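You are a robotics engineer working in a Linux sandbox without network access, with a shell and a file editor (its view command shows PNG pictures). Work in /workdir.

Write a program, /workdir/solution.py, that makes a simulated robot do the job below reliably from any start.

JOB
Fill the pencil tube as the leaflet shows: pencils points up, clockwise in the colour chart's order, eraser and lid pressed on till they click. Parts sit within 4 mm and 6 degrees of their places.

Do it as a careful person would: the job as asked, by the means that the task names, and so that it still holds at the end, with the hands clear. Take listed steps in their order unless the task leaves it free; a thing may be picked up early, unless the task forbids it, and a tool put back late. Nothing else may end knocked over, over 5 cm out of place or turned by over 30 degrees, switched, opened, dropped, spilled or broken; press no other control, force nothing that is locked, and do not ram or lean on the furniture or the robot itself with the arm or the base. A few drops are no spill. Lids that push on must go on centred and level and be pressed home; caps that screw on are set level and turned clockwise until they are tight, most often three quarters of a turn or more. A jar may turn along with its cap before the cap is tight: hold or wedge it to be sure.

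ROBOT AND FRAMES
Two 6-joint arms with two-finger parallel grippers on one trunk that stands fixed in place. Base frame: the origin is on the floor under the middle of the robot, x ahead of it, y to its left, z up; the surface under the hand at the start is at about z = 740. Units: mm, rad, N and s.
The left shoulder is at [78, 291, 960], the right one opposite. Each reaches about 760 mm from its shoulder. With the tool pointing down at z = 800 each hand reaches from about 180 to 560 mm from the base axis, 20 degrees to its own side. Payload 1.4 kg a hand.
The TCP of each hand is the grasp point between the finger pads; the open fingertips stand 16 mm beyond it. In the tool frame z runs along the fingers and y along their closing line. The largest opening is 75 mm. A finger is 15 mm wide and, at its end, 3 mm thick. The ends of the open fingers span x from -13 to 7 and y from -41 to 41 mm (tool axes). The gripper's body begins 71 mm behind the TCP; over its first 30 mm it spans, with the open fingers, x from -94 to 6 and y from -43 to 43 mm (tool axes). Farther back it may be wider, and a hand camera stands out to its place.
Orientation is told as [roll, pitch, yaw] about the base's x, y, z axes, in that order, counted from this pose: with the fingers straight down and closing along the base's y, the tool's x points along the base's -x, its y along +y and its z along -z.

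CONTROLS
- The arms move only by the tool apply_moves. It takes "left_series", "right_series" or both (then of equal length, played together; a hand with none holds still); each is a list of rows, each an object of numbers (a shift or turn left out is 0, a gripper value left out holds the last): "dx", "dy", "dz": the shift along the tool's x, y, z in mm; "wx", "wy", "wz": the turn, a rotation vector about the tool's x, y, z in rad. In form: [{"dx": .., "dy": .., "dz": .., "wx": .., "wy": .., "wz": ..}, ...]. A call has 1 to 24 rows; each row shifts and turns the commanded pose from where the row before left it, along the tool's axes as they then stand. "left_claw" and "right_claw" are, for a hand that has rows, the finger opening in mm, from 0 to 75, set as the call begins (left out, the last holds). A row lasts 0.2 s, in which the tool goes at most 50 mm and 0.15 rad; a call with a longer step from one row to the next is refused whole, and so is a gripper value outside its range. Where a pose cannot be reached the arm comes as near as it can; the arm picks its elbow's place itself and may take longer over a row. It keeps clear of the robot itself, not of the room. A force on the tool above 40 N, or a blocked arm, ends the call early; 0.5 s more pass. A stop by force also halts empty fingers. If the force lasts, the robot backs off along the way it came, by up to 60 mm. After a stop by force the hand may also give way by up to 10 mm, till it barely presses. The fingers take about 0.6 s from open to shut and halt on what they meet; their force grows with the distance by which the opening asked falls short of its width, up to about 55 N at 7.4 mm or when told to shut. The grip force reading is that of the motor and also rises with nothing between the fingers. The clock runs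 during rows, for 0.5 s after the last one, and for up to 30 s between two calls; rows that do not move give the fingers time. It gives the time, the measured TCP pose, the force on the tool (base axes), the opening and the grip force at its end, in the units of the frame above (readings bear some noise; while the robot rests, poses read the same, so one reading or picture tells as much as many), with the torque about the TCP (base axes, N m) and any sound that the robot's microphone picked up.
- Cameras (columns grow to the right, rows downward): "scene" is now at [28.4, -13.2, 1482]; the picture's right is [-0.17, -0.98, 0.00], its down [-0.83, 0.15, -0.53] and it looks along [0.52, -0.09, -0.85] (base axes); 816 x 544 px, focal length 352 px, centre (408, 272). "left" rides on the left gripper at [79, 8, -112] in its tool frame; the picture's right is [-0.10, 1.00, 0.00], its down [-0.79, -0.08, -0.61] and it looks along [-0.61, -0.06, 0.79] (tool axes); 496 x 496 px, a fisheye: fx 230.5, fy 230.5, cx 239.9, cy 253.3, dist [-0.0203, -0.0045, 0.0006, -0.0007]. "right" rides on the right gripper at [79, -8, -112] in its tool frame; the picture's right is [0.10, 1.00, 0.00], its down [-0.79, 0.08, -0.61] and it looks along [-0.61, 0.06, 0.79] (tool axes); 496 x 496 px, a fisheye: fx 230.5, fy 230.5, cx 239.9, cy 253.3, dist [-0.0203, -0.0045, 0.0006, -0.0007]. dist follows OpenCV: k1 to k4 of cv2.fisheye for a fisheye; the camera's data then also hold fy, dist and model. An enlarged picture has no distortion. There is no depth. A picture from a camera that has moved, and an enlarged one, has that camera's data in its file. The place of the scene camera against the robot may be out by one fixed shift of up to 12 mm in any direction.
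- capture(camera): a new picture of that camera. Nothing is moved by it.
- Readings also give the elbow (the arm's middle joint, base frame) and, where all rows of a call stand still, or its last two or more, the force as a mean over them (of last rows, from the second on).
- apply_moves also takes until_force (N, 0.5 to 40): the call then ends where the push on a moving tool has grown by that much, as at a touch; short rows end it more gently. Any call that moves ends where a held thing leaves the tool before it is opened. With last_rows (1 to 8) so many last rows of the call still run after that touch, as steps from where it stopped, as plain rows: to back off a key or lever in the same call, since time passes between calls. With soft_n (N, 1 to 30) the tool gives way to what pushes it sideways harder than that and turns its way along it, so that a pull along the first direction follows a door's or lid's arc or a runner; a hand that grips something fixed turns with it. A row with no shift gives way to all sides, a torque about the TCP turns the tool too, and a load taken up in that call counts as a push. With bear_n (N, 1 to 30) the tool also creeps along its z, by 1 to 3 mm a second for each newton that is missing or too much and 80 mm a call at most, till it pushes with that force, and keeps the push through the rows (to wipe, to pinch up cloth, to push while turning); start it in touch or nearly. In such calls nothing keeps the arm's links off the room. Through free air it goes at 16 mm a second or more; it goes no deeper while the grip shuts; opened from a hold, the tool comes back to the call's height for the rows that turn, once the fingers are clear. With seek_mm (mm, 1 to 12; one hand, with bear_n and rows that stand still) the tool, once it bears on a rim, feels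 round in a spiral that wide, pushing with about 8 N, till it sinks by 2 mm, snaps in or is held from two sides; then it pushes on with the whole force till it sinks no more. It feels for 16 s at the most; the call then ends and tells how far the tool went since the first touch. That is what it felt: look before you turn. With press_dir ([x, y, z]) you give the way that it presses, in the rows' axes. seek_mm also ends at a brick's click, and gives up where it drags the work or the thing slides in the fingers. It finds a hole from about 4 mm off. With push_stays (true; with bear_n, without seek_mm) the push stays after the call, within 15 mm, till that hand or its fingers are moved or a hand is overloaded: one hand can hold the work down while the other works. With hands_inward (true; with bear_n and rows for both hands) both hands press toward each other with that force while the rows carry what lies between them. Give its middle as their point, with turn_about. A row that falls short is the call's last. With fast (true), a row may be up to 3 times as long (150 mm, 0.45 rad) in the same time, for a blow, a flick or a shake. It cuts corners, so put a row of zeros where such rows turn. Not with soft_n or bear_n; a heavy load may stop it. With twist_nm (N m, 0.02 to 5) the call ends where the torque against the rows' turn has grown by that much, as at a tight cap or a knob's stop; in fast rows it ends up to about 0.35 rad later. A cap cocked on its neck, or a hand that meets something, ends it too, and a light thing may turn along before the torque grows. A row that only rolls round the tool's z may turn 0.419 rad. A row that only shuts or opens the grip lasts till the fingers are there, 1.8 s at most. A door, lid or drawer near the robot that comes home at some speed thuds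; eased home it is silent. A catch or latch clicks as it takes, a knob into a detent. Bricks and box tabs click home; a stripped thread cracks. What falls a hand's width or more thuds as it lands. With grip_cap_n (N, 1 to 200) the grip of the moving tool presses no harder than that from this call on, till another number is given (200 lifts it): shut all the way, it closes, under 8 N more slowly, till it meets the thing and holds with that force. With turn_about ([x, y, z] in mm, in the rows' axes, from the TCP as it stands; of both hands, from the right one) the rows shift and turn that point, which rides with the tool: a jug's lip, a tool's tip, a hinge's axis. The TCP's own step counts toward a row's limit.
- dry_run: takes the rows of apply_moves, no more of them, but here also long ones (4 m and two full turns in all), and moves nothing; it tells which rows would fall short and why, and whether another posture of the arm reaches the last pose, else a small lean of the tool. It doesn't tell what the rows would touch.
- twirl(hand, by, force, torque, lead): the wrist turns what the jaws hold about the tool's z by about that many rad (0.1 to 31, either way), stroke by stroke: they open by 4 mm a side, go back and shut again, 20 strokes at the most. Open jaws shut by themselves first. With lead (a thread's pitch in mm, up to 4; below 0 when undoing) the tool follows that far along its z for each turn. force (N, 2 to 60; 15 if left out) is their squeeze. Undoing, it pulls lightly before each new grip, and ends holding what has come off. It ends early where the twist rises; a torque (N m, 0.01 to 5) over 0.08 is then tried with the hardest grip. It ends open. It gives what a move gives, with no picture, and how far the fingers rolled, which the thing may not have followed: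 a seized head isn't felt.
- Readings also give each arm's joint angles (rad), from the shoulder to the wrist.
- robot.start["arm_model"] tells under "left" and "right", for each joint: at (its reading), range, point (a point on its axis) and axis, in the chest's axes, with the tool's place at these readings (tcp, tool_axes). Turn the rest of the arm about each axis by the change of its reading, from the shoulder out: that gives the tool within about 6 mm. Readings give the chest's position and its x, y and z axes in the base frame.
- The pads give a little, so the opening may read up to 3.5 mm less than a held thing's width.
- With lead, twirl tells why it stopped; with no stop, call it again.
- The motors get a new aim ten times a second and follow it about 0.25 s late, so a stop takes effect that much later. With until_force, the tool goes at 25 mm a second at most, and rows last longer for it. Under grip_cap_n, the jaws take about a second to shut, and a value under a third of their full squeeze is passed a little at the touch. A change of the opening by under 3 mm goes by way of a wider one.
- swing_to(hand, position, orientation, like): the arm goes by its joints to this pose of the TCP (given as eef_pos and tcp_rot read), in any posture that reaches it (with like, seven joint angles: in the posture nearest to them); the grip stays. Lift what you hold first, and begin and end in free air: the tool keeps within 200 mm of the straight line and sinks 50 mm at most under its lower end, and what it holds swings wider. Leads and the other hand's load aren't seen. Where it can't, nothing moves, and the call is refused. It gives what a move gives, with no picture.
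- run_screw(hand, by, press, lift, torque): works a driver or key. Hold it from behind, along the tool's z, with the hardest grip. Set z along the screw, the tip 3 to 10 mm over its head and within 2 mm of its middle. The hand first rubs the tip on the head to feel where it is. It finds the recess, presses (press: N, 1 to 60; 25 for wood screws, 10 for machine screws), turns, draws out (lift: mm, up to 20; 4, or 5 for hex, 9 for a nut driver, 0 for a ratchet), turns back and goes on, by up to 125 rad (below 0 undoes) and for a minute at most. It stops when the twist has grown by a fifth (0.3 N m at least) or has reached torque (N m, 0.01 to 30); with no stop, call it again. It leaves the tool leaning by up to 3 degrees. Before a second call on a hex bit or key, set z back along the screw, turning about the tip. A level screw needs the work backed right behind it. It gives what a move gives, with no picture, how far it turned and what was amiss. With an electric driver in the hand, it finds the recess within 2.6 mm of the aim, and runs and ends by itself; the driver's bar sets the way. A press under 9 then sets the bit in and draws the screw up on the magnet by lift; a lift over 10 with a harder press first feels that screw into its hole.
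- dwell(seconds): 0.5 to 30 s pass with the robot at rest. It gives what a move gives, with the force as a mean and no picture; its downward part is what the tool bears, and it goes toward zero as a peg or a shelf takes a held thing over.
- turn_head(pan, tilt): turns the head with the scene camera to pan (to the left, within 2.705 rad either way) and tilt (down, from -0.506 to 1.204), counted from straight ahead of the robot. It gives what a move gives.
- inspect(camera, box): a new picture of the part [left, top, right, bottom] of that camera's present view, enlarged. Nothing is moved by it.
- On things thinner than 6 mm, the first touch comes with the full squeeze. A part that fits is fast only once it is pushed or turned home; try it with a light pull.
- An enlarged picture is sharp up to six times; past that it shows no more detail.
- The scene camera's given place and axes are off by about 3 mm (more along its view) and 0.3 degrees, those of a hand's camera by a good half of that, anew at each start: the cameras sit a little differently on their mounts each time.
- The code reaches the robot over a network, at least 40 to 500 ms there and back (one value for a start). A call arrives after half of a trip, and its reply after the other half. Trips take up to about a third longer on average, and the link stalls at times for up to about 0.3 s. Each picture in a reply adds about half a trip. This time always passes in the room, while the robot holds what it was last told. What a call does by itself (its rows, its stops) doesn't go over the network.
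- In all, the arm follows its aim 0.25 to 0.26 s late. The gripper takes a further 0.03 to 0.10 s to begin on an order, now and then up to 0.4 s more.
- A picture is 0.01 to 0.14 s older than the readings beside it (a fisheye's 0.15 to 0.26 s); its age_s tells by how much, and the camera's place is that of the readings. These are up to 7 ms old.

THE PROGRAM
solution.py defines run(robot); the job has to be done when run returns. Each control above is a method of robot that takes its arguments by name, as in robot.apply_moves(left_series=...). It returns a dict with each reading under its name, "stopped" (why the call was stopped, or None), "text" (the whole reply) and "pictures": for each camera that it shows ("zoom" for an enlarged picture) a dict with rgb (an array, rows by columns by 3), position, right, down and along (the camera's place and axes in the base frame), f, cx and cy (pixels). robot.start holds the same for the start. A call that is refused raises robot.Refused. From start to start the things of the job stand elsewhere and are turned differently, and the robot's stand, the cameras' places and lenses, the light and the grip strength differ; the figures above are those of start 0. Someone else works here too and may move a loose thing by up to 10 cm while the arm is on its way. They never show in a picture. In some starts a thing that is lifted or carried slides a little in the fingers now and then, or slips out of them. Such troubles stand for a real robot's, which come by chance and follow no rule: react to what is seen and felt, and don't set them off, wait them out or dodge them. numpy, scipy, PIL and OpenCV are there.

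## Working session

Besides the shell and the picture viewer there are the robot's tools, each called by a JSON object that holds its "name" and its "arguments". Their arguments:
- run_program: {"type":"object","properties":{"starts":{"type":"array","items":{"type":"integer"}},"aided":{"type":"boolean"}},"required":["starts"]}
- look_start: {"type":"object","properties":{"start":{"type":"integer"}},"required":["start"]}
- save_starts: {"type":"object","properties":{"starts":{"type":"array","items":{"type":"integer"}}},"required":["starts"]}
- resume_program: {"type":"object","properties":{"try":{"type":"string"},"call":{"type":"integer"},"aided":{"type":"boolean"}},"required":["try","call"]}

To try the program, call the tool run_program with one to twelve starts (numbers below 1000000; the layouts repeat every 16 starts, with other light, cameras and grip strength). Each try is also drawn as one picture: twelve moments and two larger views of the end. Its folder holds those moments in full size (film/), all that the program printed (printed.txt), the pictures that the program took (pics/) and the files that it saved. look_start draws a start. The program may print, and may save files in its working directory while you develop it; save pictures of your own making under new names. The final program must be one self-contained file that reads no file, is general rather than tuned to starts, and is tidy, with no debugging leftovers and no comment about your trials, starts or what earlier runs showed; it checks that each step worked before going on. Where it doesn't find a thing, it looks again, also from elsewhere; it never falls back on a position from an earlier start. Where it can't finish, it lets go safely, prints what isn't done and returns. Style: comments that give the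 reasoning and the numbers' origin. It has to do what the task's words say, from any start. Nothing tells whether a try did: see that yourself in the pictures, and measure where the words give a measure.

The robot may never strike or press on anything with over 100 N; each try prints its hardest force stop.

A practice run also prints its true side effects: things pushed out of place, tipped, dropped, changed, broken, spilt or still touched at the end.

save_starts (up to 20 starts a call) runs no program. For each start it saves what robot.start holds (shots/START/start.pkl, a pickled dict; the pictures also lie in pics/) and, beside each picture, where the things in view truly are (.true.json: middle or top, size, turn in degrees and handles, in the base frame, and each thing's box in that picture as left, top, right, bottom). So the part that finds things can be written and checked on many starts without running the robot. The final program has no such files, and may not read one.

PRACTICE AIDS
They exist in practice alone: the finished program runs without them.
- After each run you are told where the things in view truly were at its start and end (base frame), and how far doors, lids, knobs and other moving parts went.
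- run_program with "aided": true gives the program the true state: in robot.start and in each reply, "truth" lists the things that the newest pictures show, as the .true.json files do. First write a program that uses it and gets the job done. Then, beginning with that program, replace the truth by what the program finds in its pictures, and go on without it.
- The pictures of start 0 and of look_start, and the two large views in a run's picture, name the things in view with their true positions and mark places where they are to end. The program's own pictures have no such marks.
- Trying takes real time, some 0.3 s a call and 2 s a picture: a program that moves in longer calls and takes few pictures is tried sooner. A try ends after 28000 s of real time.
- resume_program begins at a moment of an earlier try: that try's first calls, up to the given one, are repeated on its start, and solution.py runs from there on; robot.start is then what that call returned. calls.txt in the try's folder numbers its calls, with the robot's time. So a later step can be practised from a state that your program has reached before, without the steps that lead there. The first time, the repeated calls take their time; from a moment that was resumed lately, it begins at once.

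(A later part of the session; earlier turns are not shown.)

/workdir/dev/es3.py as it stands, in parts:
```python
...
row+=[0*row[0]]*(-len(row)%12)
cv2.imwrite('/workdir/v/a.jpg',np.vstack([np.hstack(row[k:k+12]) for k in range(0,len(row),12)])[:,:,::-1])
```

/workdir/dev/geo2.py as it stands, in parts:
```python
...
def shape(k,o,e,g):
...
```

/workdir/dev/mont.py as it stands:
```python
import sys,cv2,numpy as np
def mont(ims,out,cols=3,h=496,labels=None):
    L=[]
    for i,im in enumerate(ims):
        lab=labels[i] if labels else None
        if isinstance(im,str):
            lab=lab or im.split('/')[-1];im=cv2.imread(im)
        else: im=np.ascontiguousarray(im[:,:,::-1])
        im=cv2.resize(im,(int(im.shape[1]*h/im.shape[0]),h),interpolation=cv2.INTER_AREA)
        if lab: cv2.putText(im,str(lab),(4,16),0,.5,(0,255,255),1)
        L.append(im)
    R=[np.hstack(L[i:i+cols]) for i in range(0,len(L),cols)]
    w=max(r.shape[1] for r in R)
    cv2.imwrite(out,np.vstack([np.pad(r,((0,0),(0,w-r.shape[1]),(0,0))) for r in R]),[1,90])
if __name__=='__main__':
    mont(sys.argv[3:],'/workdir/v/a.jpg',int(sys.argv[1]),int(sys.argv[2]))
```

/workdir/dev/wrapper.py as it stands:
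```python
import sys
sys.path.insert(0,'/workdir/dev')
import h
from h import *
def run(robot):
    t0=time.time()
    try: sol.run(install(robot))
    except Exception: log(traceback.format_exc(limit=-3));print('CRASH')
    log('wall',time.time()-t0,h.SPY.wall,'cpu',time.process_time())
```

```bash
cd /workdir; cp dev/wrapper.py solution.py; sed -n 130,260p runs/028_start86/calls.txt | awk '{printf "%s:%s:%s  ", $1,$2,substr($4,1,3)}'; echo; cat dev/h.py
```

```text
130:217.0:app  131:217.2:ins  132:217.5:ins  133:219.3:app  134:219.5:ins  135:220.1:ins  136:221.6:app  137:222.7:app  138:223.7:app  139:224.8:app  140:225.8:app  141:226.7:app  142:226.8:ins  143:228.4:app  144:228.5:ins  145:229.2:ins  146:230.7:app  147:231.7:app  148:232.8:app  149:232.9:ins  150:233.5:ins  151:235.0:app  152:236.0:app  153:236.8:app  154:237.7:app  155:238.7:app  156:239.8:app  157:240.8:app  158:241.9:app  159:242.7:app  160:242.8:ins  161:244.5:app  162:245.5:app  163:245.7:ins  164:247.3:app  165:247.4:ins  166:249.0:app  167:249.1:ins  168:250.7:app  169:250.8:ins  170:252.6:app  171:252.7:ins  172:253.4:ins  173:255.1:app  174:255.2:ins  175:255.9:ins  176:257.4:app  177:258.4:app  178:259.5:app  179:260.3:app  180:261.2:app  181:262.2:app  182:263.2:app  183:264.3:app  184:265.4:app  185:266.4:app  186:267.2:app  187:268.3:app  188:268.4:ins  189:270.0:app  190:270.1:ins  191:271.7:app  192:271.8:ins  193:273.4:app  194:273.5:ins  195:275.1:app  196:275.3:ins  197:277.0:app  198:277.2:ins  199:277.8:ins  200:279.5:app  201:280.5:app  202:280.7:ins  203:281.3:ins  204:282.7:app  205:283.8:app  206:284.8:app  207:285.7:app  208:286.5:app  209:287.4:app  210:288.4:app  211:289.3:app  212:290.3:app  213:291.4:app  214:292.4:app  215:293.4:app  216:294.5:app  217:295.3:app  218:295.4:ins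  219:297.1:app  220:297.2:ins  221:298.6:app  222:298.8:ins  223:300.3:app  224:300.5:ins  225:302.0:app  226:302.2:ins  227:304.0:app  228:304.1:ins  229:304.7:ins  230:306.6:app  231:306.7:ins  232:307.4:ins  233:308.9:app  234:309.9:app  235:310.8:app  236:311.6:app  237:312.7:app  238:313.7:app  239:314.8:app  240:315.8:app  241:316.9:app  242:317.9:app  243:319.0:app  244:319.1:ins  245:320.7:app  246:320.8:ins  247:322.4:app  248:322.5:ins  249:323.9:app  250:324.0:ins  251:325.5:app  252:325.6:ins  253:327.4:app  254:327.6:ins  255:328.2:ins  256:329.9:app  257:330.9:app  258:331.1:ins  259:331.7:ins  260:333.1:app  
"""dev harness"""
import sys,os,time,pickle,json,traceback,zlib
sys.path.insert(0,'/workdir/dev')
import sol
from sol import *
from t1 import draw
NAMES={'round stone holder':'holder','short card tube':'tube','ten-hole insert':'insert','round cap eraser':'eraser','tall clear lid':'lid',**{c+' drawing pencil':c for c in PENCILS}}
np.set_printoptions(precision=1,suppress=True,linewidth=220)
LIGHT=False
class Spy:
    def __init__(s,robot,n=0): s.r=robot;s.n=n;s.start=robot.start;s.Refused=robot.Refused;s.truth={};s.wall={}
    def __getattr__(s,k):
        if k.startswith('__'): raise AttributeError(k)
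        def call(**a):
            t=time.time();r=getattr(s.r,k)(**a);s.wall[k]=s.wall.get(k,0)+np.array([time.time()-t,1]);s.n+=1;s.last=r
            for p in r.get('pictures',{}).values(): s.data=p
            if r.get('heard'): log(f'{s.n} HEARD',r['heard'],k)
            if r.get('stopped'): log(f'{s.n} STOPPED',r['stopped'])
            for t in r.get('truth') or []: s.truth[NAMES.get(t['name'],t['name'])]={**t,'n':s.n}
            return r
        return call
def log(*a): print(*a,file=LOG)
def install(robot,n=0):
    global LOG,SPY
    LOG=open('log.txt','w',buffering=1);os.makedirs('L',exist_ok=True);SPY=spy=Spy(robot,n)
    def wrap_(cls,name,f):
        o=getattr(cls,name);setattr(cls,name,lambda s,*a,**k:f(o,s,*a,**k))
    Q={}
    def fit(o,s,pic,name):
        f=o(s,pic,name);Q[name]=f;Q['pic']=pic;return f
    wrap_(World,'fit',fit)
    def enl(o,s,cam,box):
        p=o(s,cam,box);Q['w']=LIGHT or pickle.dumps(s.world);return p
    wrap_(Rig,'enlarged',enl)
    def save(s,cam,names):
        if LIGHT: return
        d=dict(spy.data);d['rgb']=cv2.imencode('.jpg',d['rgb'][:,:,::-1],[1,97])[1]
        open(f'L/{spy.n:04d}.pkl','wb').write(zlib.compress(pickle.dumps((cam,names,d,s.views[cam].wood,Q['w'],pickle.dumps(s.world))),1))
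    def look(o,s,cam,names,*a,**k):
        t=time.process_time();r=o(s,cam,names,*a,**k);save(s,cam,names);w=s.world
        x=' '.join(f"{n}:"+(f"q{Q[n].quality:.2f}/{Q[n].count} d{np.linalg.norm(Q[n].twist[:3]):.1f}" if Q.get(n) else 'hid') for n in names[:4])
        n=names[0];b=PARTS[n].base if n!='holder' else None;e=''
        if w.knows(n) and w.parent[n] is not None and w.knows(b):
            T=w.relative(n,b);e=f'| {T[:3,3]} lean {(T[:2,2]*1e3).astype(int)} sd {np.sqrt(np.diag(w.doubt(n,b)[0])[:3])}'
        t=spy.truth.get(n)
        if t and w.knows(n) and t.get('n')==spy.n: e+=f' T{(np.array(t["centre"])-carry(w.pose(n),Z*SHAPES[n].height/2)).round().astype(int)}'
        log(f'{spy.n} LOOK {cam} f{spy.data["f"]:.0f} {x} {e}');return r
    wrap_(Rig,'look',look)
    def conf(o,s,name,g):
        r=o(s,name,g);cam=g.camera;poses=g.poses;save(s.rig,cam,[name]);log(f'{spy.n} CONFIRM {name} {r} g{g.score:.2f}',s.world.pose(name)[:3,3] if r else poses[0][:3,3]);return r
    wrap_(Finder,'confirm',conf)
    def extra():
        r=spy.last;return (f" STOP {r['stopped']}" if r.get('stopped') else '')+''.join(f' [{k}: {v}]' for k,v in r.items() if not k.startswith(('left_','right_','chest','head','left joints','right joints')) and k not in('heard','stopped','text','time','pictures','truth'))
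    def steer(o,s,arm,goal,point,allowed,stride,push=None):
        m=s.miss(arm,goal,point);f=lambda v,d=1:' '.join(f'{x:.{d}f}' for x in v)
        Q['push']=push
        try: o(s,arm,goal,point,allowed,stride,push)
        finally:
            Q['push']=None
            m2=s.miss(arm,goal,point)
            log(f'{spy.n}  s{arm.side[0]} {allowed[0]} {f(m[:3])} > {f(m2[:3])} r {f(m2[3:]*1e3,0)}',*([f"F {f(arm.force,0)} push {push:.0f} z {(s.world.relative(arm.holds,PARTS[arm.holds].base) if arm.holds else s.tool(arm))[2,3]:.1f}"] if push is not None else []),extra())
    wrap_(Rig,'steer',steer)
    def travel(o,s,arm,goal,**k):
        try: return o(s,arm,goal,**k)
        finally: log(f'{spy.n} TRAVEL {arm.side} t={spy.last.get("time")} to {s.tool(arm)[:3,3]} room {room_left(goal):.2f} w{arm.width:.1f}',extra())
    wrap_(Rig,'travel',travel)
    def claw(o,s,arm,*a,**k):
        o(s,arm,*a,**k);log(f'{spy.n} CLAW {arm.side} {a} w{arm.width} grip {spy.last[arm.side+"_gripper_force"]} F{arm.force}',extra())
    wrap_(Rig,'claw',claw)
    for nm in('fit','take','approach','insert','sink','release','hand_over','recover','set_down'):
        def f(o,s,*a,nm=nm,**k):
            ck(s);log(f'{spy.n} == {nm}',*[x for x in a if isinstance(x,(str,float,int))]);return o(s,*a,**k)
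        if hasattr(Job,nm): wrap_(Job,nm,f)
    JL=open('joints.jsonl','w',buffering=1)
    def play(o,s,arm,aims,*a,**k):
        q0,a0,n0=arm.q.copy(),arm.aim.copy(),spy.n;r=o(s,arm,aims,*a,**k);f=sys._getframe(3).f_code.co_name
        print(json.dumps(dict(n=spy.n,side=arm.side,by=f,holds=arm.holds,ok=r,rows=len(aims),push=None if Q.get('push') is None else float(Q['push']),**{k:np.round(v,5).tolist() for k,v in dict(q0=q0,a0=a0,q1=arm.q,a1=arm.aim,F=arm.force,up=arm.slack[1],dn=arm.slack[-1]).items()})),file=JL);return r
    wrap_(Rig,'play',play)
    sol.print=lambda *a:(log(spy.n,'PRINT',*a),print(spy.n,*a))
    return spy
def ck(job):
    if LIGHT: return
    r=job.rig.robot;job.rig.robot=None
    V={k:(v.rgb,dict(v.__dict__)) for k,v in job.rig.views.items()}
    for v in job.rig.views.values(): v.rgb=None
    open(f'L/ck{SPY.n:04d}.pkl','wb').write(zlib.compress(pickle.dumps(job),1));job.rig.robot=r
    for k,v in job.rig.views.items(): v.rgb=V[k][0]
def restore(robot,run,n):
    spy=install(robot,n);job=pickle.loads(zlib.decompress(open(f'/workdir/runs/{run}/L/ck{n:04d}.pkl','rb').read()));job.rig.robot=spy;return job
```

{"name": "run_program", "arguments": {"starts": [86,91], "aided": true}}

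```text
start 86: the program ran to its end; ended at 1361 s after 963 calls; force stops 0; side effects: none; picture: runs/029_start86/film.png
truly, at the start (base frame, mm): round stone holder middle [503.0, -148.0, 755.0], turned -88.0 degrees; short card tube middle [637.0, -201.0, 784.0], turned 144.0 degrees; ten-hole insert middle [650.0, -385.0, 796.0], turned 148.0 degrees; red drawing pencil middle [520.0, 101.0, 761.0], turned -90.0 degrees; orange drawing pencil middle [520.0, 5.0, 761.0], turned -90.0 degrees; yellow drawing pencil middle [520.0, 173.0, 761.0], turned -90.0 degrees; green drawing pencil middle [520.0, 53.0, 761.0], turned -90.0 degrees; teal drawing pencil middle [520.0, -43.0, 761.0], turned -90.0 degrees; blue drawing pencil middle [520.0, 125.0, 761.0], turned -90.0 degrees; purple drawing pencil middle [520.0, 29.0, 761.0], turned -90.0 degrees; pink drawing pencil middle [520.0, 149.0, 761.0], turned -90.0 degrees; brown drawing pencil middle [520.0, -19.0, 761.0], turned -90.0 degrees; black drawing pencil middle [520.0, 77.0, 761.0], turned -90.0 degrees; round cap eraser middle [493.0, -423.0, 758.0], turned -108.0 degrees; tall clear lid middle [485.0, -294.0, 807.0], turned 88.0 degrees; tube tray middle [515.0, -340.0, 747.0], turned -90.0 degrees
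truly, at the end (base frame, mm): round stone holder middle [503.0, -148.0, 755.0], turned -88.0 degrees; short card tube middle [504.0, -148.0, 794.0], turned -153.0 degrees; ten-hole insert middle [504.0, -148.0, 810.0], turned -168.0 degrees; red drawing pencil middle [487.0, -140.0, 844.0], turned -117.0 degrees; orange drawing pencil middle [495.0, -133.0, 844.0], turned -139.0 degrees; yellow drawing pencil middle [505.0, -130.0, 844.0], turned -110.0 degrees; green drawing pencil middle [515.0, -135.0, 844.0], turned -121.0 degrees; teal drawing pencil middle [521.0, -144.0, 844.0], turned -122.0 degrees; blue drawing pencil middle [520.0, -155.0, 844.0], turned -119.0 degrees; purple drawing pencil middle [513.0, -163.0, 844.0], turned -139.0 degrees; pink drawing pencil middle [502.0, -166.0, 844.0], turned -102.0 degrees; brown drawing pencil middle [492.0, -161.0, 844.0], turned -110.0 degrees; black drawing pencil middle [486.0, -151.0, 844.0], turned -105.0 degrees; round cap eraser middle [504.0, -148.0, 870.0], turned -49.0 degrees; tall clear lid middle [504.0, -148.0, 879.0], turned 122.0 degrees; teal t-shirt middle [524.0, -720.0, 775.0]
963 The pencil tube is filled and closed.

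start 91: the program ran to its end; ended at 1490 s after 1011 calls; force stops 0; side effects: none; picture: runs/029_start91/film.png
truly, at the start (base frame, mm): round stone holder middle [516.0, -101.0, 755.0], turned 92.0 degrees; short card tube middle [534.0, -219.0, 790.0], turned 43.0 degrees; ten-hole insert middle [370.0, -318.0, 796.0], turned 13.0 degrees; red drawing pencil middle [537.0, 154.0, 761.0], turned -82.0 degrees; orange drawing pencil middle [551.0, 59.0, 761.0], turned -82.0 degrees; yellow drawing pencil middle [527.0, 226.0, 761.0], turned -82.0 degrees; green drawing pencil middle [544.0, 107.0, 761.0], turned -82.0 degrees; teal drawing pencil middle [558.0, 12.0, 761.0], turned -82.0 degrees; blue drawing pencil middle [534.0, 178.0, 761.0], turned -82.0 degrees; purple drawing pencil middle [548.0, 83.0, 761.0], turned -82.0 degrees; pink drawing pencil middle [530.0, 202.0, 761.0], turned -82.0 degrees; brown drawing pencil middle [555.0, 36.0, 761.0], turned -82.0 degrees; black drawing pencil middle [541.0, 131.0, 761.0], turned -82.0 degrees; round cap eraser middle [603.0, -162.0, 752.0], turned -163.0 degrees; tall clear lid middle [640.0, -312.0, 801.0], turned -114.0 degrees; tube tray middle [515.0, -290.0, 747.0], turned -90.0 degrees
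truly, at the end (base frame, mm): round stone holder middle [516.0, -101.0, 755.0], turned 92.0 degrees; short card tube middle [517.0, -101.0, 794.0], turned 86.0 degrees; ten-hole insert middle [517.0, -101.0, 810.0], turned 68.0 degrees; red drawing pencil middle [500.0, -99.0, 844.0], turned -97.0 degrees; orange drawing pencil middle [504.0, -89.0, 844.0], turned -116.0 degrees; yellow drawing pencil middle [513.0, -83.0, 844.0], turned -95.0 degrees; green drawing pencil middle [525.0, -84.0, 844.0], turned -94.0 degrees; teal drawing pencil middle [533.0, -91.0, 844.0], turned -127.0 degrees; blue drawing pencil middle [535.0, -102.0, 844.0], turned -101.0 degrees; purple drawing pencil middle [531.0, -112.0, 844.0], turned -107.0 degrees; pink drawing pencil middle [522.0, -117.0, 844.0], turned -100.0 degrees; brown drawing pencil middle [510.0, -118.0, 844.0], turned -111.0 degrees; black drawing pencil middle [501.0, -111.0, 844.0], turned -109.0 degrees; round cap eraser middle [517.0, -101.0, 870.0], turned -180.0 degrees; tall clear lid middle [517.0, -101.0, 879.0], turned -60.0 degrees; teal t-shirt middle [524.0, -670.0, 775.0]
1011 The pencil tube is filled and closed.
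```

```bash
cd /workdir; cp dev/sol.py solution.py; ls runs/028_start86/pics | head -20; ls runs/028_start86/pics | grep png | tr '\n' ' '; echo; cat runs/028_start86/pics/$(ls runs/028_start86/pics | grep json | sed -n 50p); echo; grep -n "def mont" -A12 dev/t1.py; ls runs/028_start91/pics | grep png | tr '\n' ' '; cat runs/028_start91/calls.txt | awk '{printf "%s:%s:%s  ", $1,$2,substr($4,1,3)}' | tail -c 900
```

```text
000_left.json
000_left.png
000_right.json
000_right.png
000_scene.json
000_scene.png
007_scene.json
007_scene.png
008_zoom.json
008_zoom.png
009_zoom.json
009_zoom.png
011_zoom.json
011_zoom.png
013_zoom.json
013_zoom.png
015_zoom.json
015_zoom.png
017_zoom.json
017_zoom.png
000_left.png 000_right.png 000_scene.png 007_scene.png 008_zoom.png 009_zoom.png 011_zoom.png 013_zoom.png 015_zoom.png 017_zoom.png 019_zoom.png 021_zoom.png 022_zoom.png 023_zoom.png 024_zoom.png 025_zoom.png 026_zoom.png 027_zoom.png 028_zoom.png 030_zoom.png 031_zoom.png 032_zoom.png 033_zoom.png 034_zoom.png 035_zoom.png 036_zoom.png 039_zoom.png 042_zoom.png 045_zoom.png 048_zoom.png 056_zoom.png 057_zoom.png 060_zoom.png 061_zoom.png 074_zoom.png 082_zoom.png 086_zoom.png 087_zoom.png 090_zoom.png 093_zoom.png 095_zoom.png 097_zoom.png 104_zoom.png 105_zoom.png 110_zoom.png 111_zoom.png 118_zoom.png 121_zoom.png 126_zoom.png 130_zoom.png 140_zoom.png 144_zoom.png 145_zoom.png 147_zoom.png 149_zoom.png 152_zoom.png 156_zoom.png 157_zoom.png 160_zoom.png 161_zoom.png 168_zoom.png 170_zoom.png 171_zoom.png 176_zoom.png 177_zoom.png 187_zoom.png 191_zoom.png 193_zoom.png 195_zoom.png 197_zoom.png 199_zoom.png 200_zoom.png 202_zoom.png 203_zoom.png 217_zoom.png 219_zoom.png 221_zoom.png 224_zoom.png 226_zoom.png 228_zoom.png 229_zoom.png 232_zoom.png 233_zoom.png 249_zoom.png 251_zoom.png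 253_zoom.png 255_zoom.png 257_zoom.png 260_zoom.png 261_zoom.png 263_zoom.png 264_zoom.png 276_zoom.png 279_zoom.png 281_zoom.png 283_zoom.png 285_zoom.png 287_zoom.png 288_zoom.png 291_zoom.png 292_zoom.png 304_zoom.png 306_zoom.png 308_zoom.png 310_zoom.png 312_zoom.png 314_zoom.png 315_zoom.png 323_zoom.png 325_zoom.png 326_zoom.png 327_zoom.png 328_zoom.png 329_zoom.png 330_zoom.png 331_zoom.png 332_zoom.png 338_zoom.png 340_zoom.png 341_zoom.png 342_zoom.png 343_zoom.png 344_zoom.png 345_zoom.png 351_zoom.png 352_zoom.png 353_scene.png 378_zoom.png 380_zoom.png 387_zoom.png 388_zoom.png 391_zoom.png 399_zoom.png 400_zoom.png 404_zoom.png 413_zoom.png 414_zoom.png 416_zoom.png 425_zoom.png 426_zoom.png 428_zoom.png 436_zoom.png 
{"position": [431.5, -265.7, 893.0], "right": [-0.847, 0.5289, -0.0542], "down": [0.0421, 0.1682, 0.9849], "along": [0.53, 0.8319, -0.1648], "f": 857.2, "cx": 227.9, "cy": 439.9, "age_s": 0.232}
000_left.png 000_right.png 000_scene.png 007_scene.png 008_zoom.png 009_zoom.png 011_zoom.png 013_zoom.png 015_zoom.png 017_zoom.png 019_zoom.png 021_zoom.png 022_zoom.png 023_zoom.png 024_zoom.png 025_zoom.png 026_zoom.png 027_zoom.png 029_zoom.png 030_zoom.png 031_zoom.png 032_zoom.png 033_zoom.png 034_zoom.png 035_zoom.png 036_zoom.png 040_zoom.png 043_zoom.png 047_zoom.png 049_zoom.png 055_zoom.png 056_zoom.png 059_zoom.png 060_zoom.png 070_zoom.png 078_zoom.png 082_zoom.png 083_zoom.png 086_zoom.png 089_zoom.png 091_zoom.png 094_zoom.png 099_zoom.png 100_zoom.png 104_zoom.png 105_zoom.png 111_zoom.png 114_zoom.png 119_zoom.png 128_zoom.png 132_zoom.png 133_zoom.png 135_zoom.png 139_zoom.png 148_zoom.png 149_zoom.png 150_zoom.png 151_zoom.png 152_zoom.png 153_zoom.png 154_zoom.png 155_zoom.png 156_zoom.png 157_scene.png 158_zoom.png 160_zoom.png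 161_zoom.png 162_zoom.png 163_zoom.png 164_zoom.png 165_zoom.png 166_zoom.png 167_zoom.png 168_zoom.png 169_zoom.png 170_zoom.png 171_zoom.png 172_zoom.png  84:161.1:ins  85:163.0:app  86:164.1:app  87:165.7:app  88:167.2:app  89:167.4:ins  90:169.3:app  91:170.8:app  92:171.0:ins  93:173.0:app  94:174.3:app  95:175.8:app  96:176.1:ins  97:177.8:app  98:178.9:app  99:180.0:app  100:181.2:app  101:182.4:app  102:183.9:app  103:185.3:app  104:185.5:ins  105:192.9:app  106:193.9:swi  107:194.0:ins  108:194.7:ins  109:203.0:app  110:203.2:ins  111:204.8:app  112:206.3:app  113:206.6:ins  114:207.9:app  115:209.3:app  116:210.6:app  117:211.7:app  118:212.8:app  119:218.1:app  120:219.0:swi  121:219.2:ins  122:219.8:ins  123:220.3:ins  124:220.8:ins  125:221.1:ins  126:221.4:ins  127:221.7:ins  128:222.0:ins  129:222.3:ins  130:222.7:cap  131:240.8:ins  132:242.2:ins  133:242.8:ins  134:244.0:ins  135:244.5:ins  136:245.6:ins  137:246.3:ins  138:247.4:ins  139:247.9:ins  140:249.0:ins  141:249.7:ins  142:250.7:ins  143:251.3:ins  144:252.3:ins  
```

```bash
cd /workdir/dev; cat > mp.py <<'E'
import sys,glob,cv2,numpy as np
run=sys.argv[1].replace('_','_start');ims=[]
S=int(sys.argv[2]);C=int(sys.argv[3])
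for n in sys.argv[4:]:
    f=glob.glob(f'/workdir/runs/{run}/pics/{int(n):03d}_*.png')[0];im=cv2.imread(f)
    h,w=im.shape[:2];s=S/max(h,w);im=cv2.resize(im,None,fx=s,fy=s,interpolation=cv2.INTER_AREA)
    c=np.zeros((S,S,3),np.uint8);c[:im.shape[0],:im.shape[1]]=im[:S,:S];cv2.putText(c,n,(5,20),0,0.7,(0,255,255),2);ims.append(c)
while len(ims)%C: ims.append(0*ims[0])
cv2.imwrite('/workdir/v/a.jpg',np.vstack([np.hstack(ims[i:i+C]) for i in range(0,len(ims),C)]),[1,88])
E
python3 mp.py 028_86 330 5 160 161 170 171 176 177 187 191 193 195 197 199 200 202 203 217 219 221 224 226; cp /workdir/v/a.jpg /workdir/v/b.jpg; python3 mp.py 028_86 330 5 228 229 232 233 249 251 253 255 257 260 261 263 264 276 279 281 283 285 287 288
```

```text
(no output)
```

View /workdir/v/b.jpg

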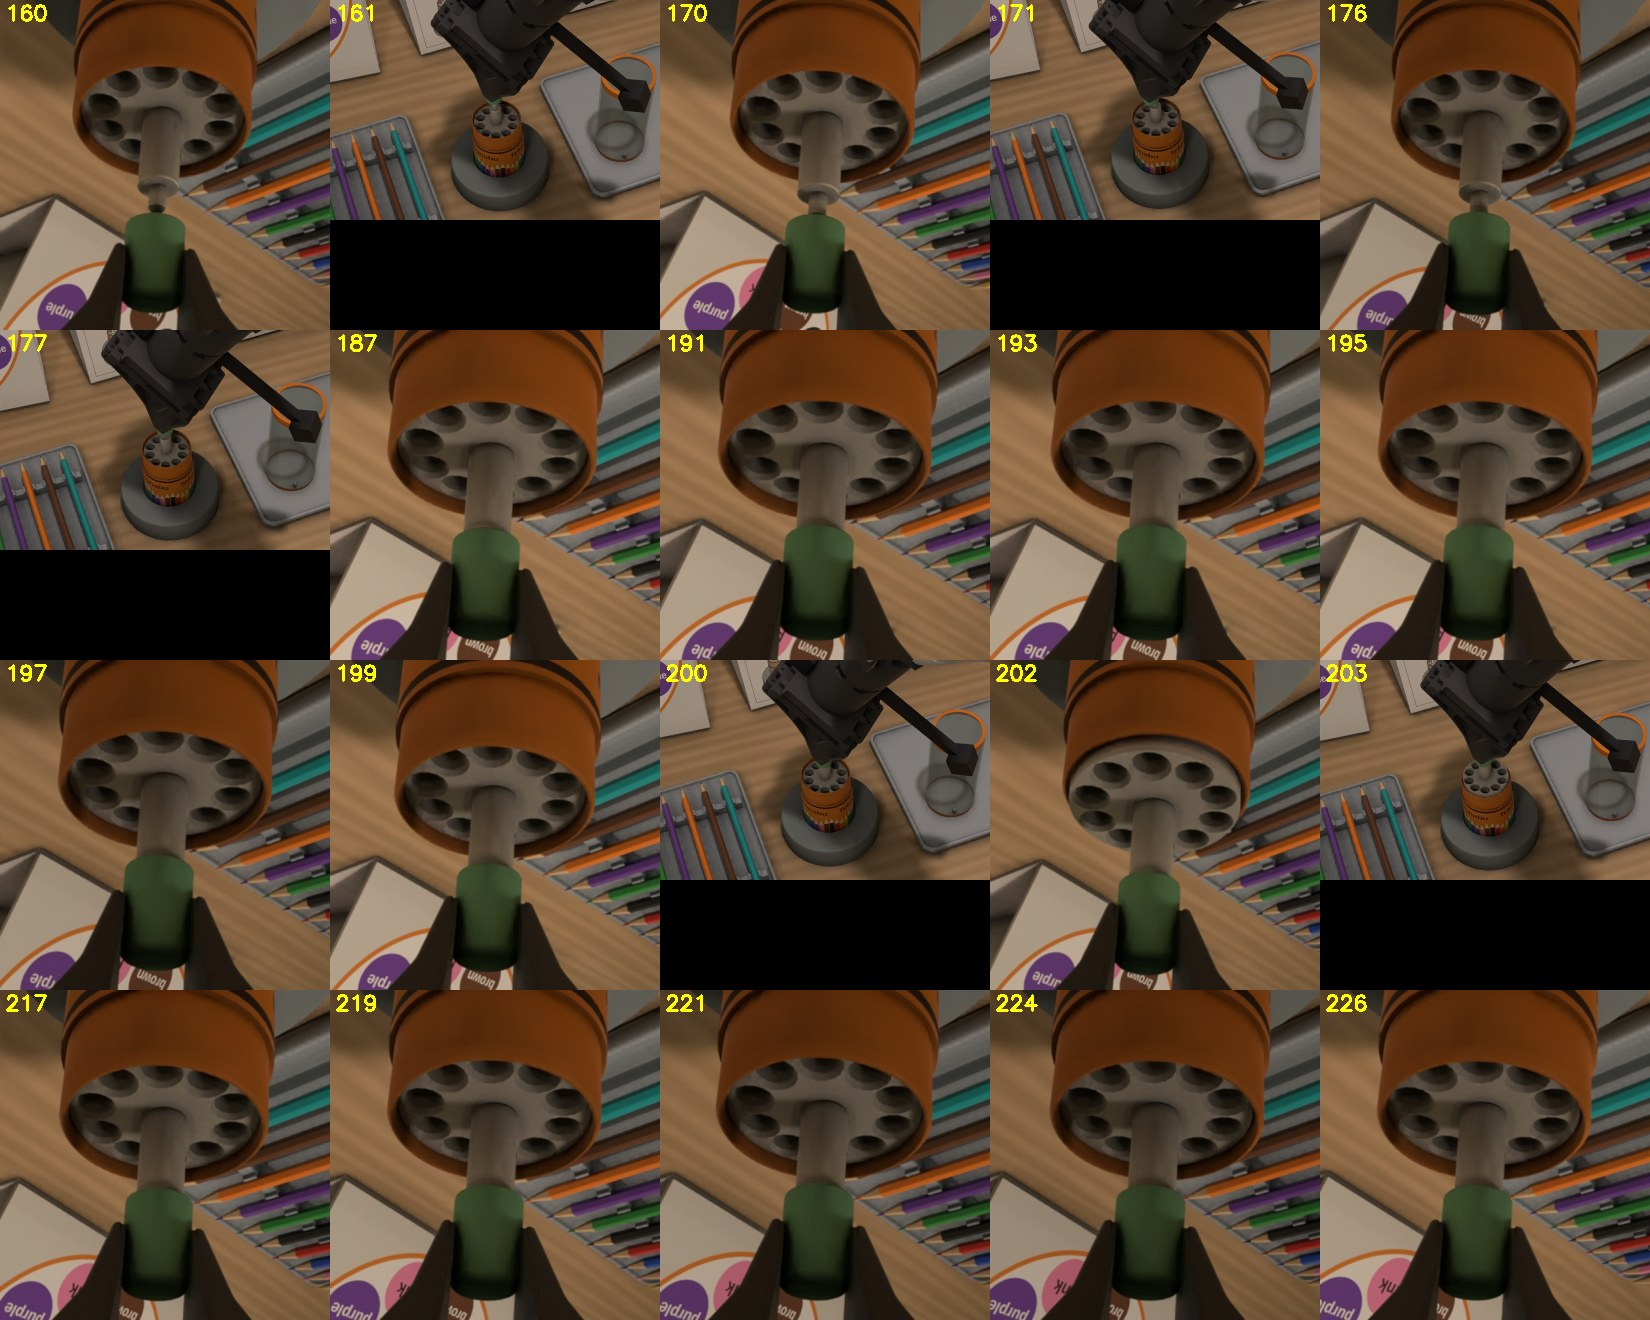

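View /workdir/v/a.jpg

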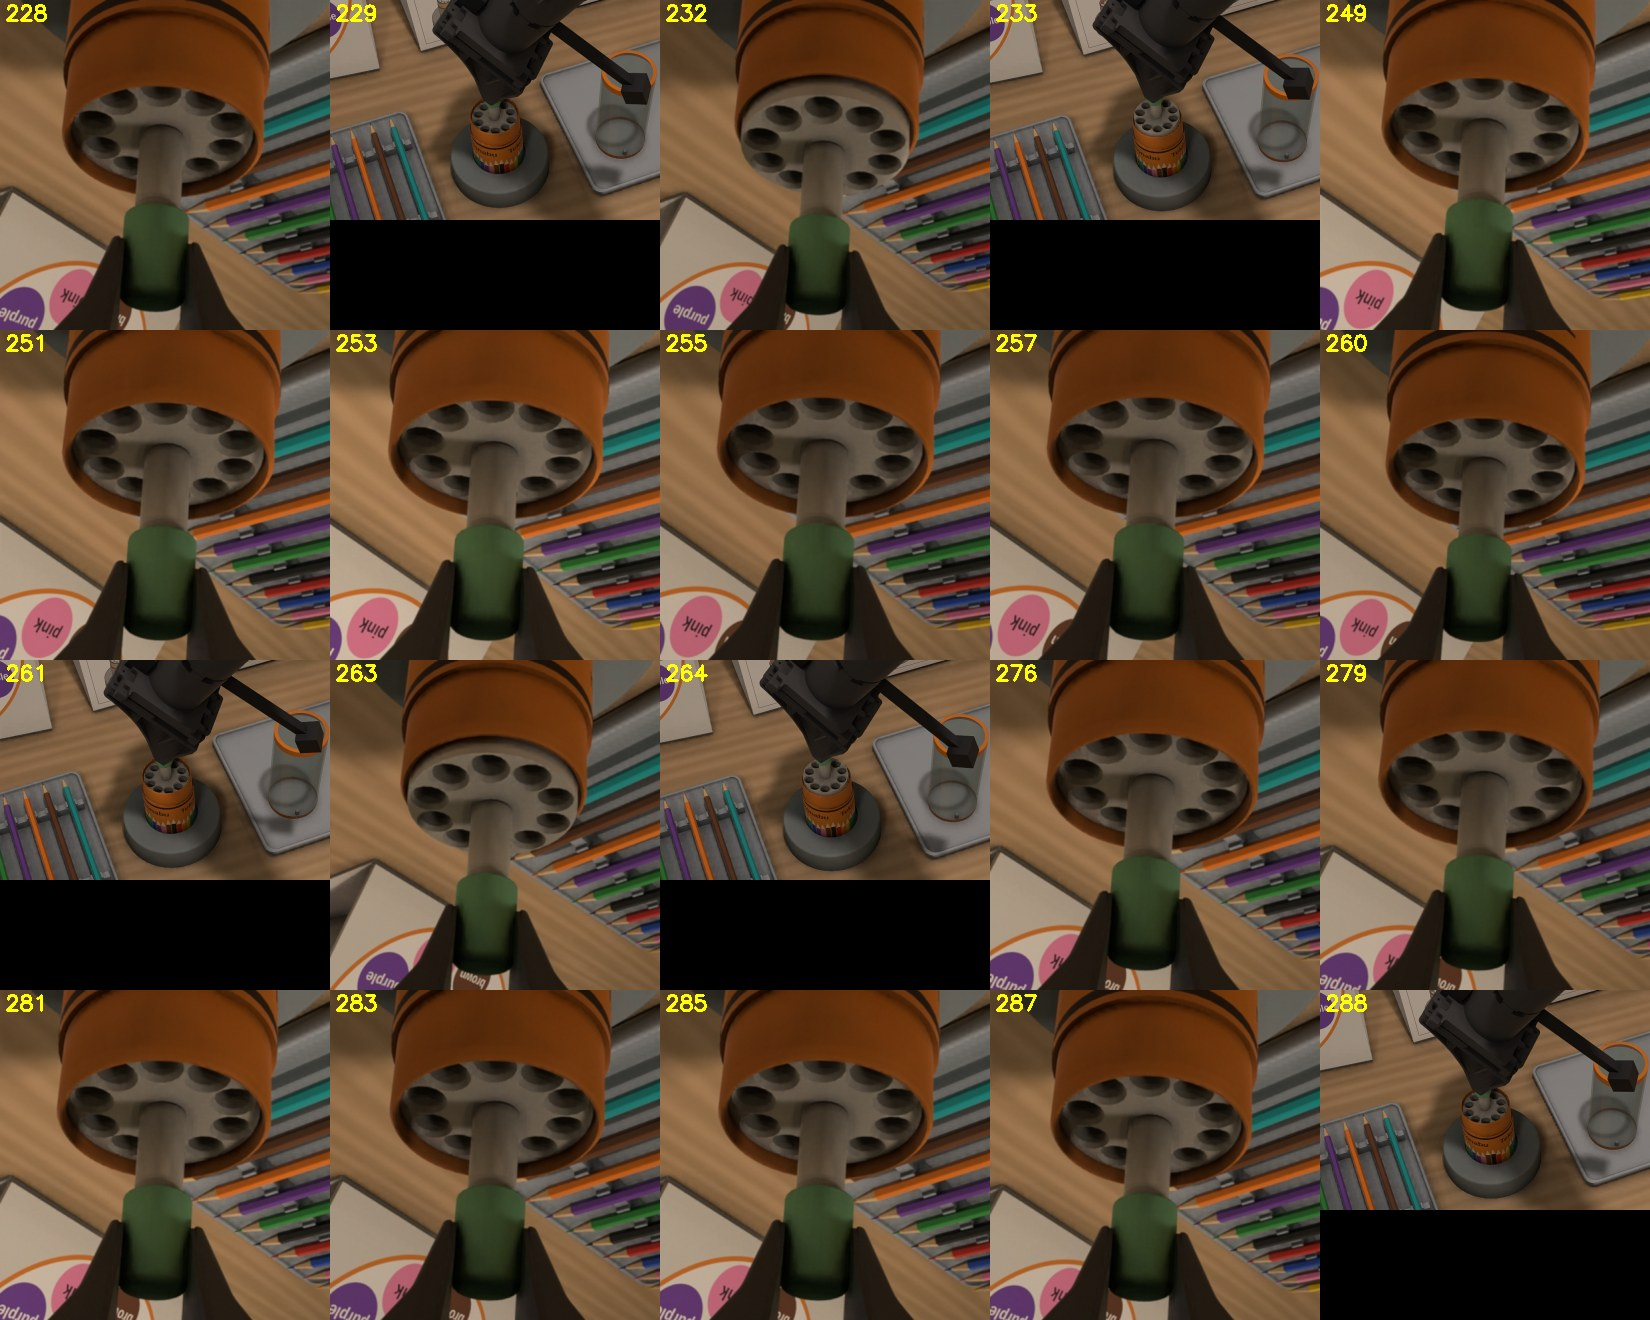

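```bash
cd /workdir/dev; python3 mp.py 028_91 540 3 132 135 139 150 157 158; seg(){ awk -v a=$2 -v b=$3 '$1+0>=a && $1+0<=b' $1/log.txt | cut -c1-165; }; grep -n "== fit eraser" -A22 ../runs/029_start91/log.txt | cut -c1-170; grep -n "CONFIRM eraser" ../runs/029_start91/log.txt
```

```text
123:123 == fit eraser
124-124 LOOK scene f2135 eraser:q0.93/34 d1.4  T[ 2 -1 -1]
125-124 == take eraser 40
126-125 TRAVEL right t=223.9 to [ 571.8 -201.2  857.7] room 0.73 w39.9 
127-126 LOOK right f1850 eraser:q0.88/34 d2.1  T[ 1 -1  0]
128-127  sr 6.0 8.0 9.8 -19.0 > 1.4 1.9 1.4 r 4 -8 6 
129-128  sr 6.0 9.4 11.8 -17.6 > 1.2 1.8 0.4 r 1 -0 -5 
130-129 LOOK right f1850 eraser:q0.86/34 d3.1  T[ 1 -1  0]
131-130  sr 2.5 8.3 15.4 -33.1 > -1.4 0.2 -0.6 r -2 9 34 
132-131 LOOK right f1850 eraser:q0.79/34 d0.7  T[ 1 -1  0]
133-132  sr 1.8 3.2 7.8 -23.6 > -0.3 0.1 -3.0 r -13 3 -82 
134-133  sr 1.8 -0.3 0.1 -3.0 > 0.6 0.5 1.2 r -12 -4 -77 
135-134 LOOK right f1834 eraser:q0.74/36 d1.1  T[ 2 -1 -1]
136-135 CLAW right (0, 40) w15.9 grip 34.1 F[-6.5 -1.3  1.8] 
137-136  sr 8.0 0.0 0.0 35.0 > 3.9 0.4 5.1 r -0 -7 3 
138-136 == approach 0.7150620713114674
139-137 TRAVEL right t=240.9 to [ 516.3 -100.5  915.8] room 0.98 w15.9 
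140-138 LOOK right f1371 eraser:q1.00/18 d1.1 | [  4.8  -3.5 141.5] lean [-6  4] sd [2.2 2.2 1.7] T[ 2  1 -1]
141-139 LOOK right f607 eraser:q1.00/19 d0.2 insert:q0.72/104 d0.2 tube:q0.79/103 d1.5 | [  5.7  -2.6 141.1] lean [-8  3] sd [0.5 0.9 0.4] T[ 2 -1 -1]
142-140  sr 1.5 -2.4 -1.9 -11.1 > -0.8 0.3 -3.5 r -3 6 -0 
143-141  sr 1.5 -3.2 -1.7 -14.5 > -0.3 0.1 -0.4 r -1 8 8 
144-141 == insert 0.7150620713114674
145-142 LOOK right f780 eraser:q0.88/17 d0.1 insert:q0.77/101 d0.3 tube:q0.73/96 d1.0 | [  0.2   0.2 119.6] lean [-3  4] sd [0.5 0.8 0.4] T[ 2 -1 -1]
6:15 CONFIRM eraser True g0.92 [ 598.1 -160.1  741.5]
```

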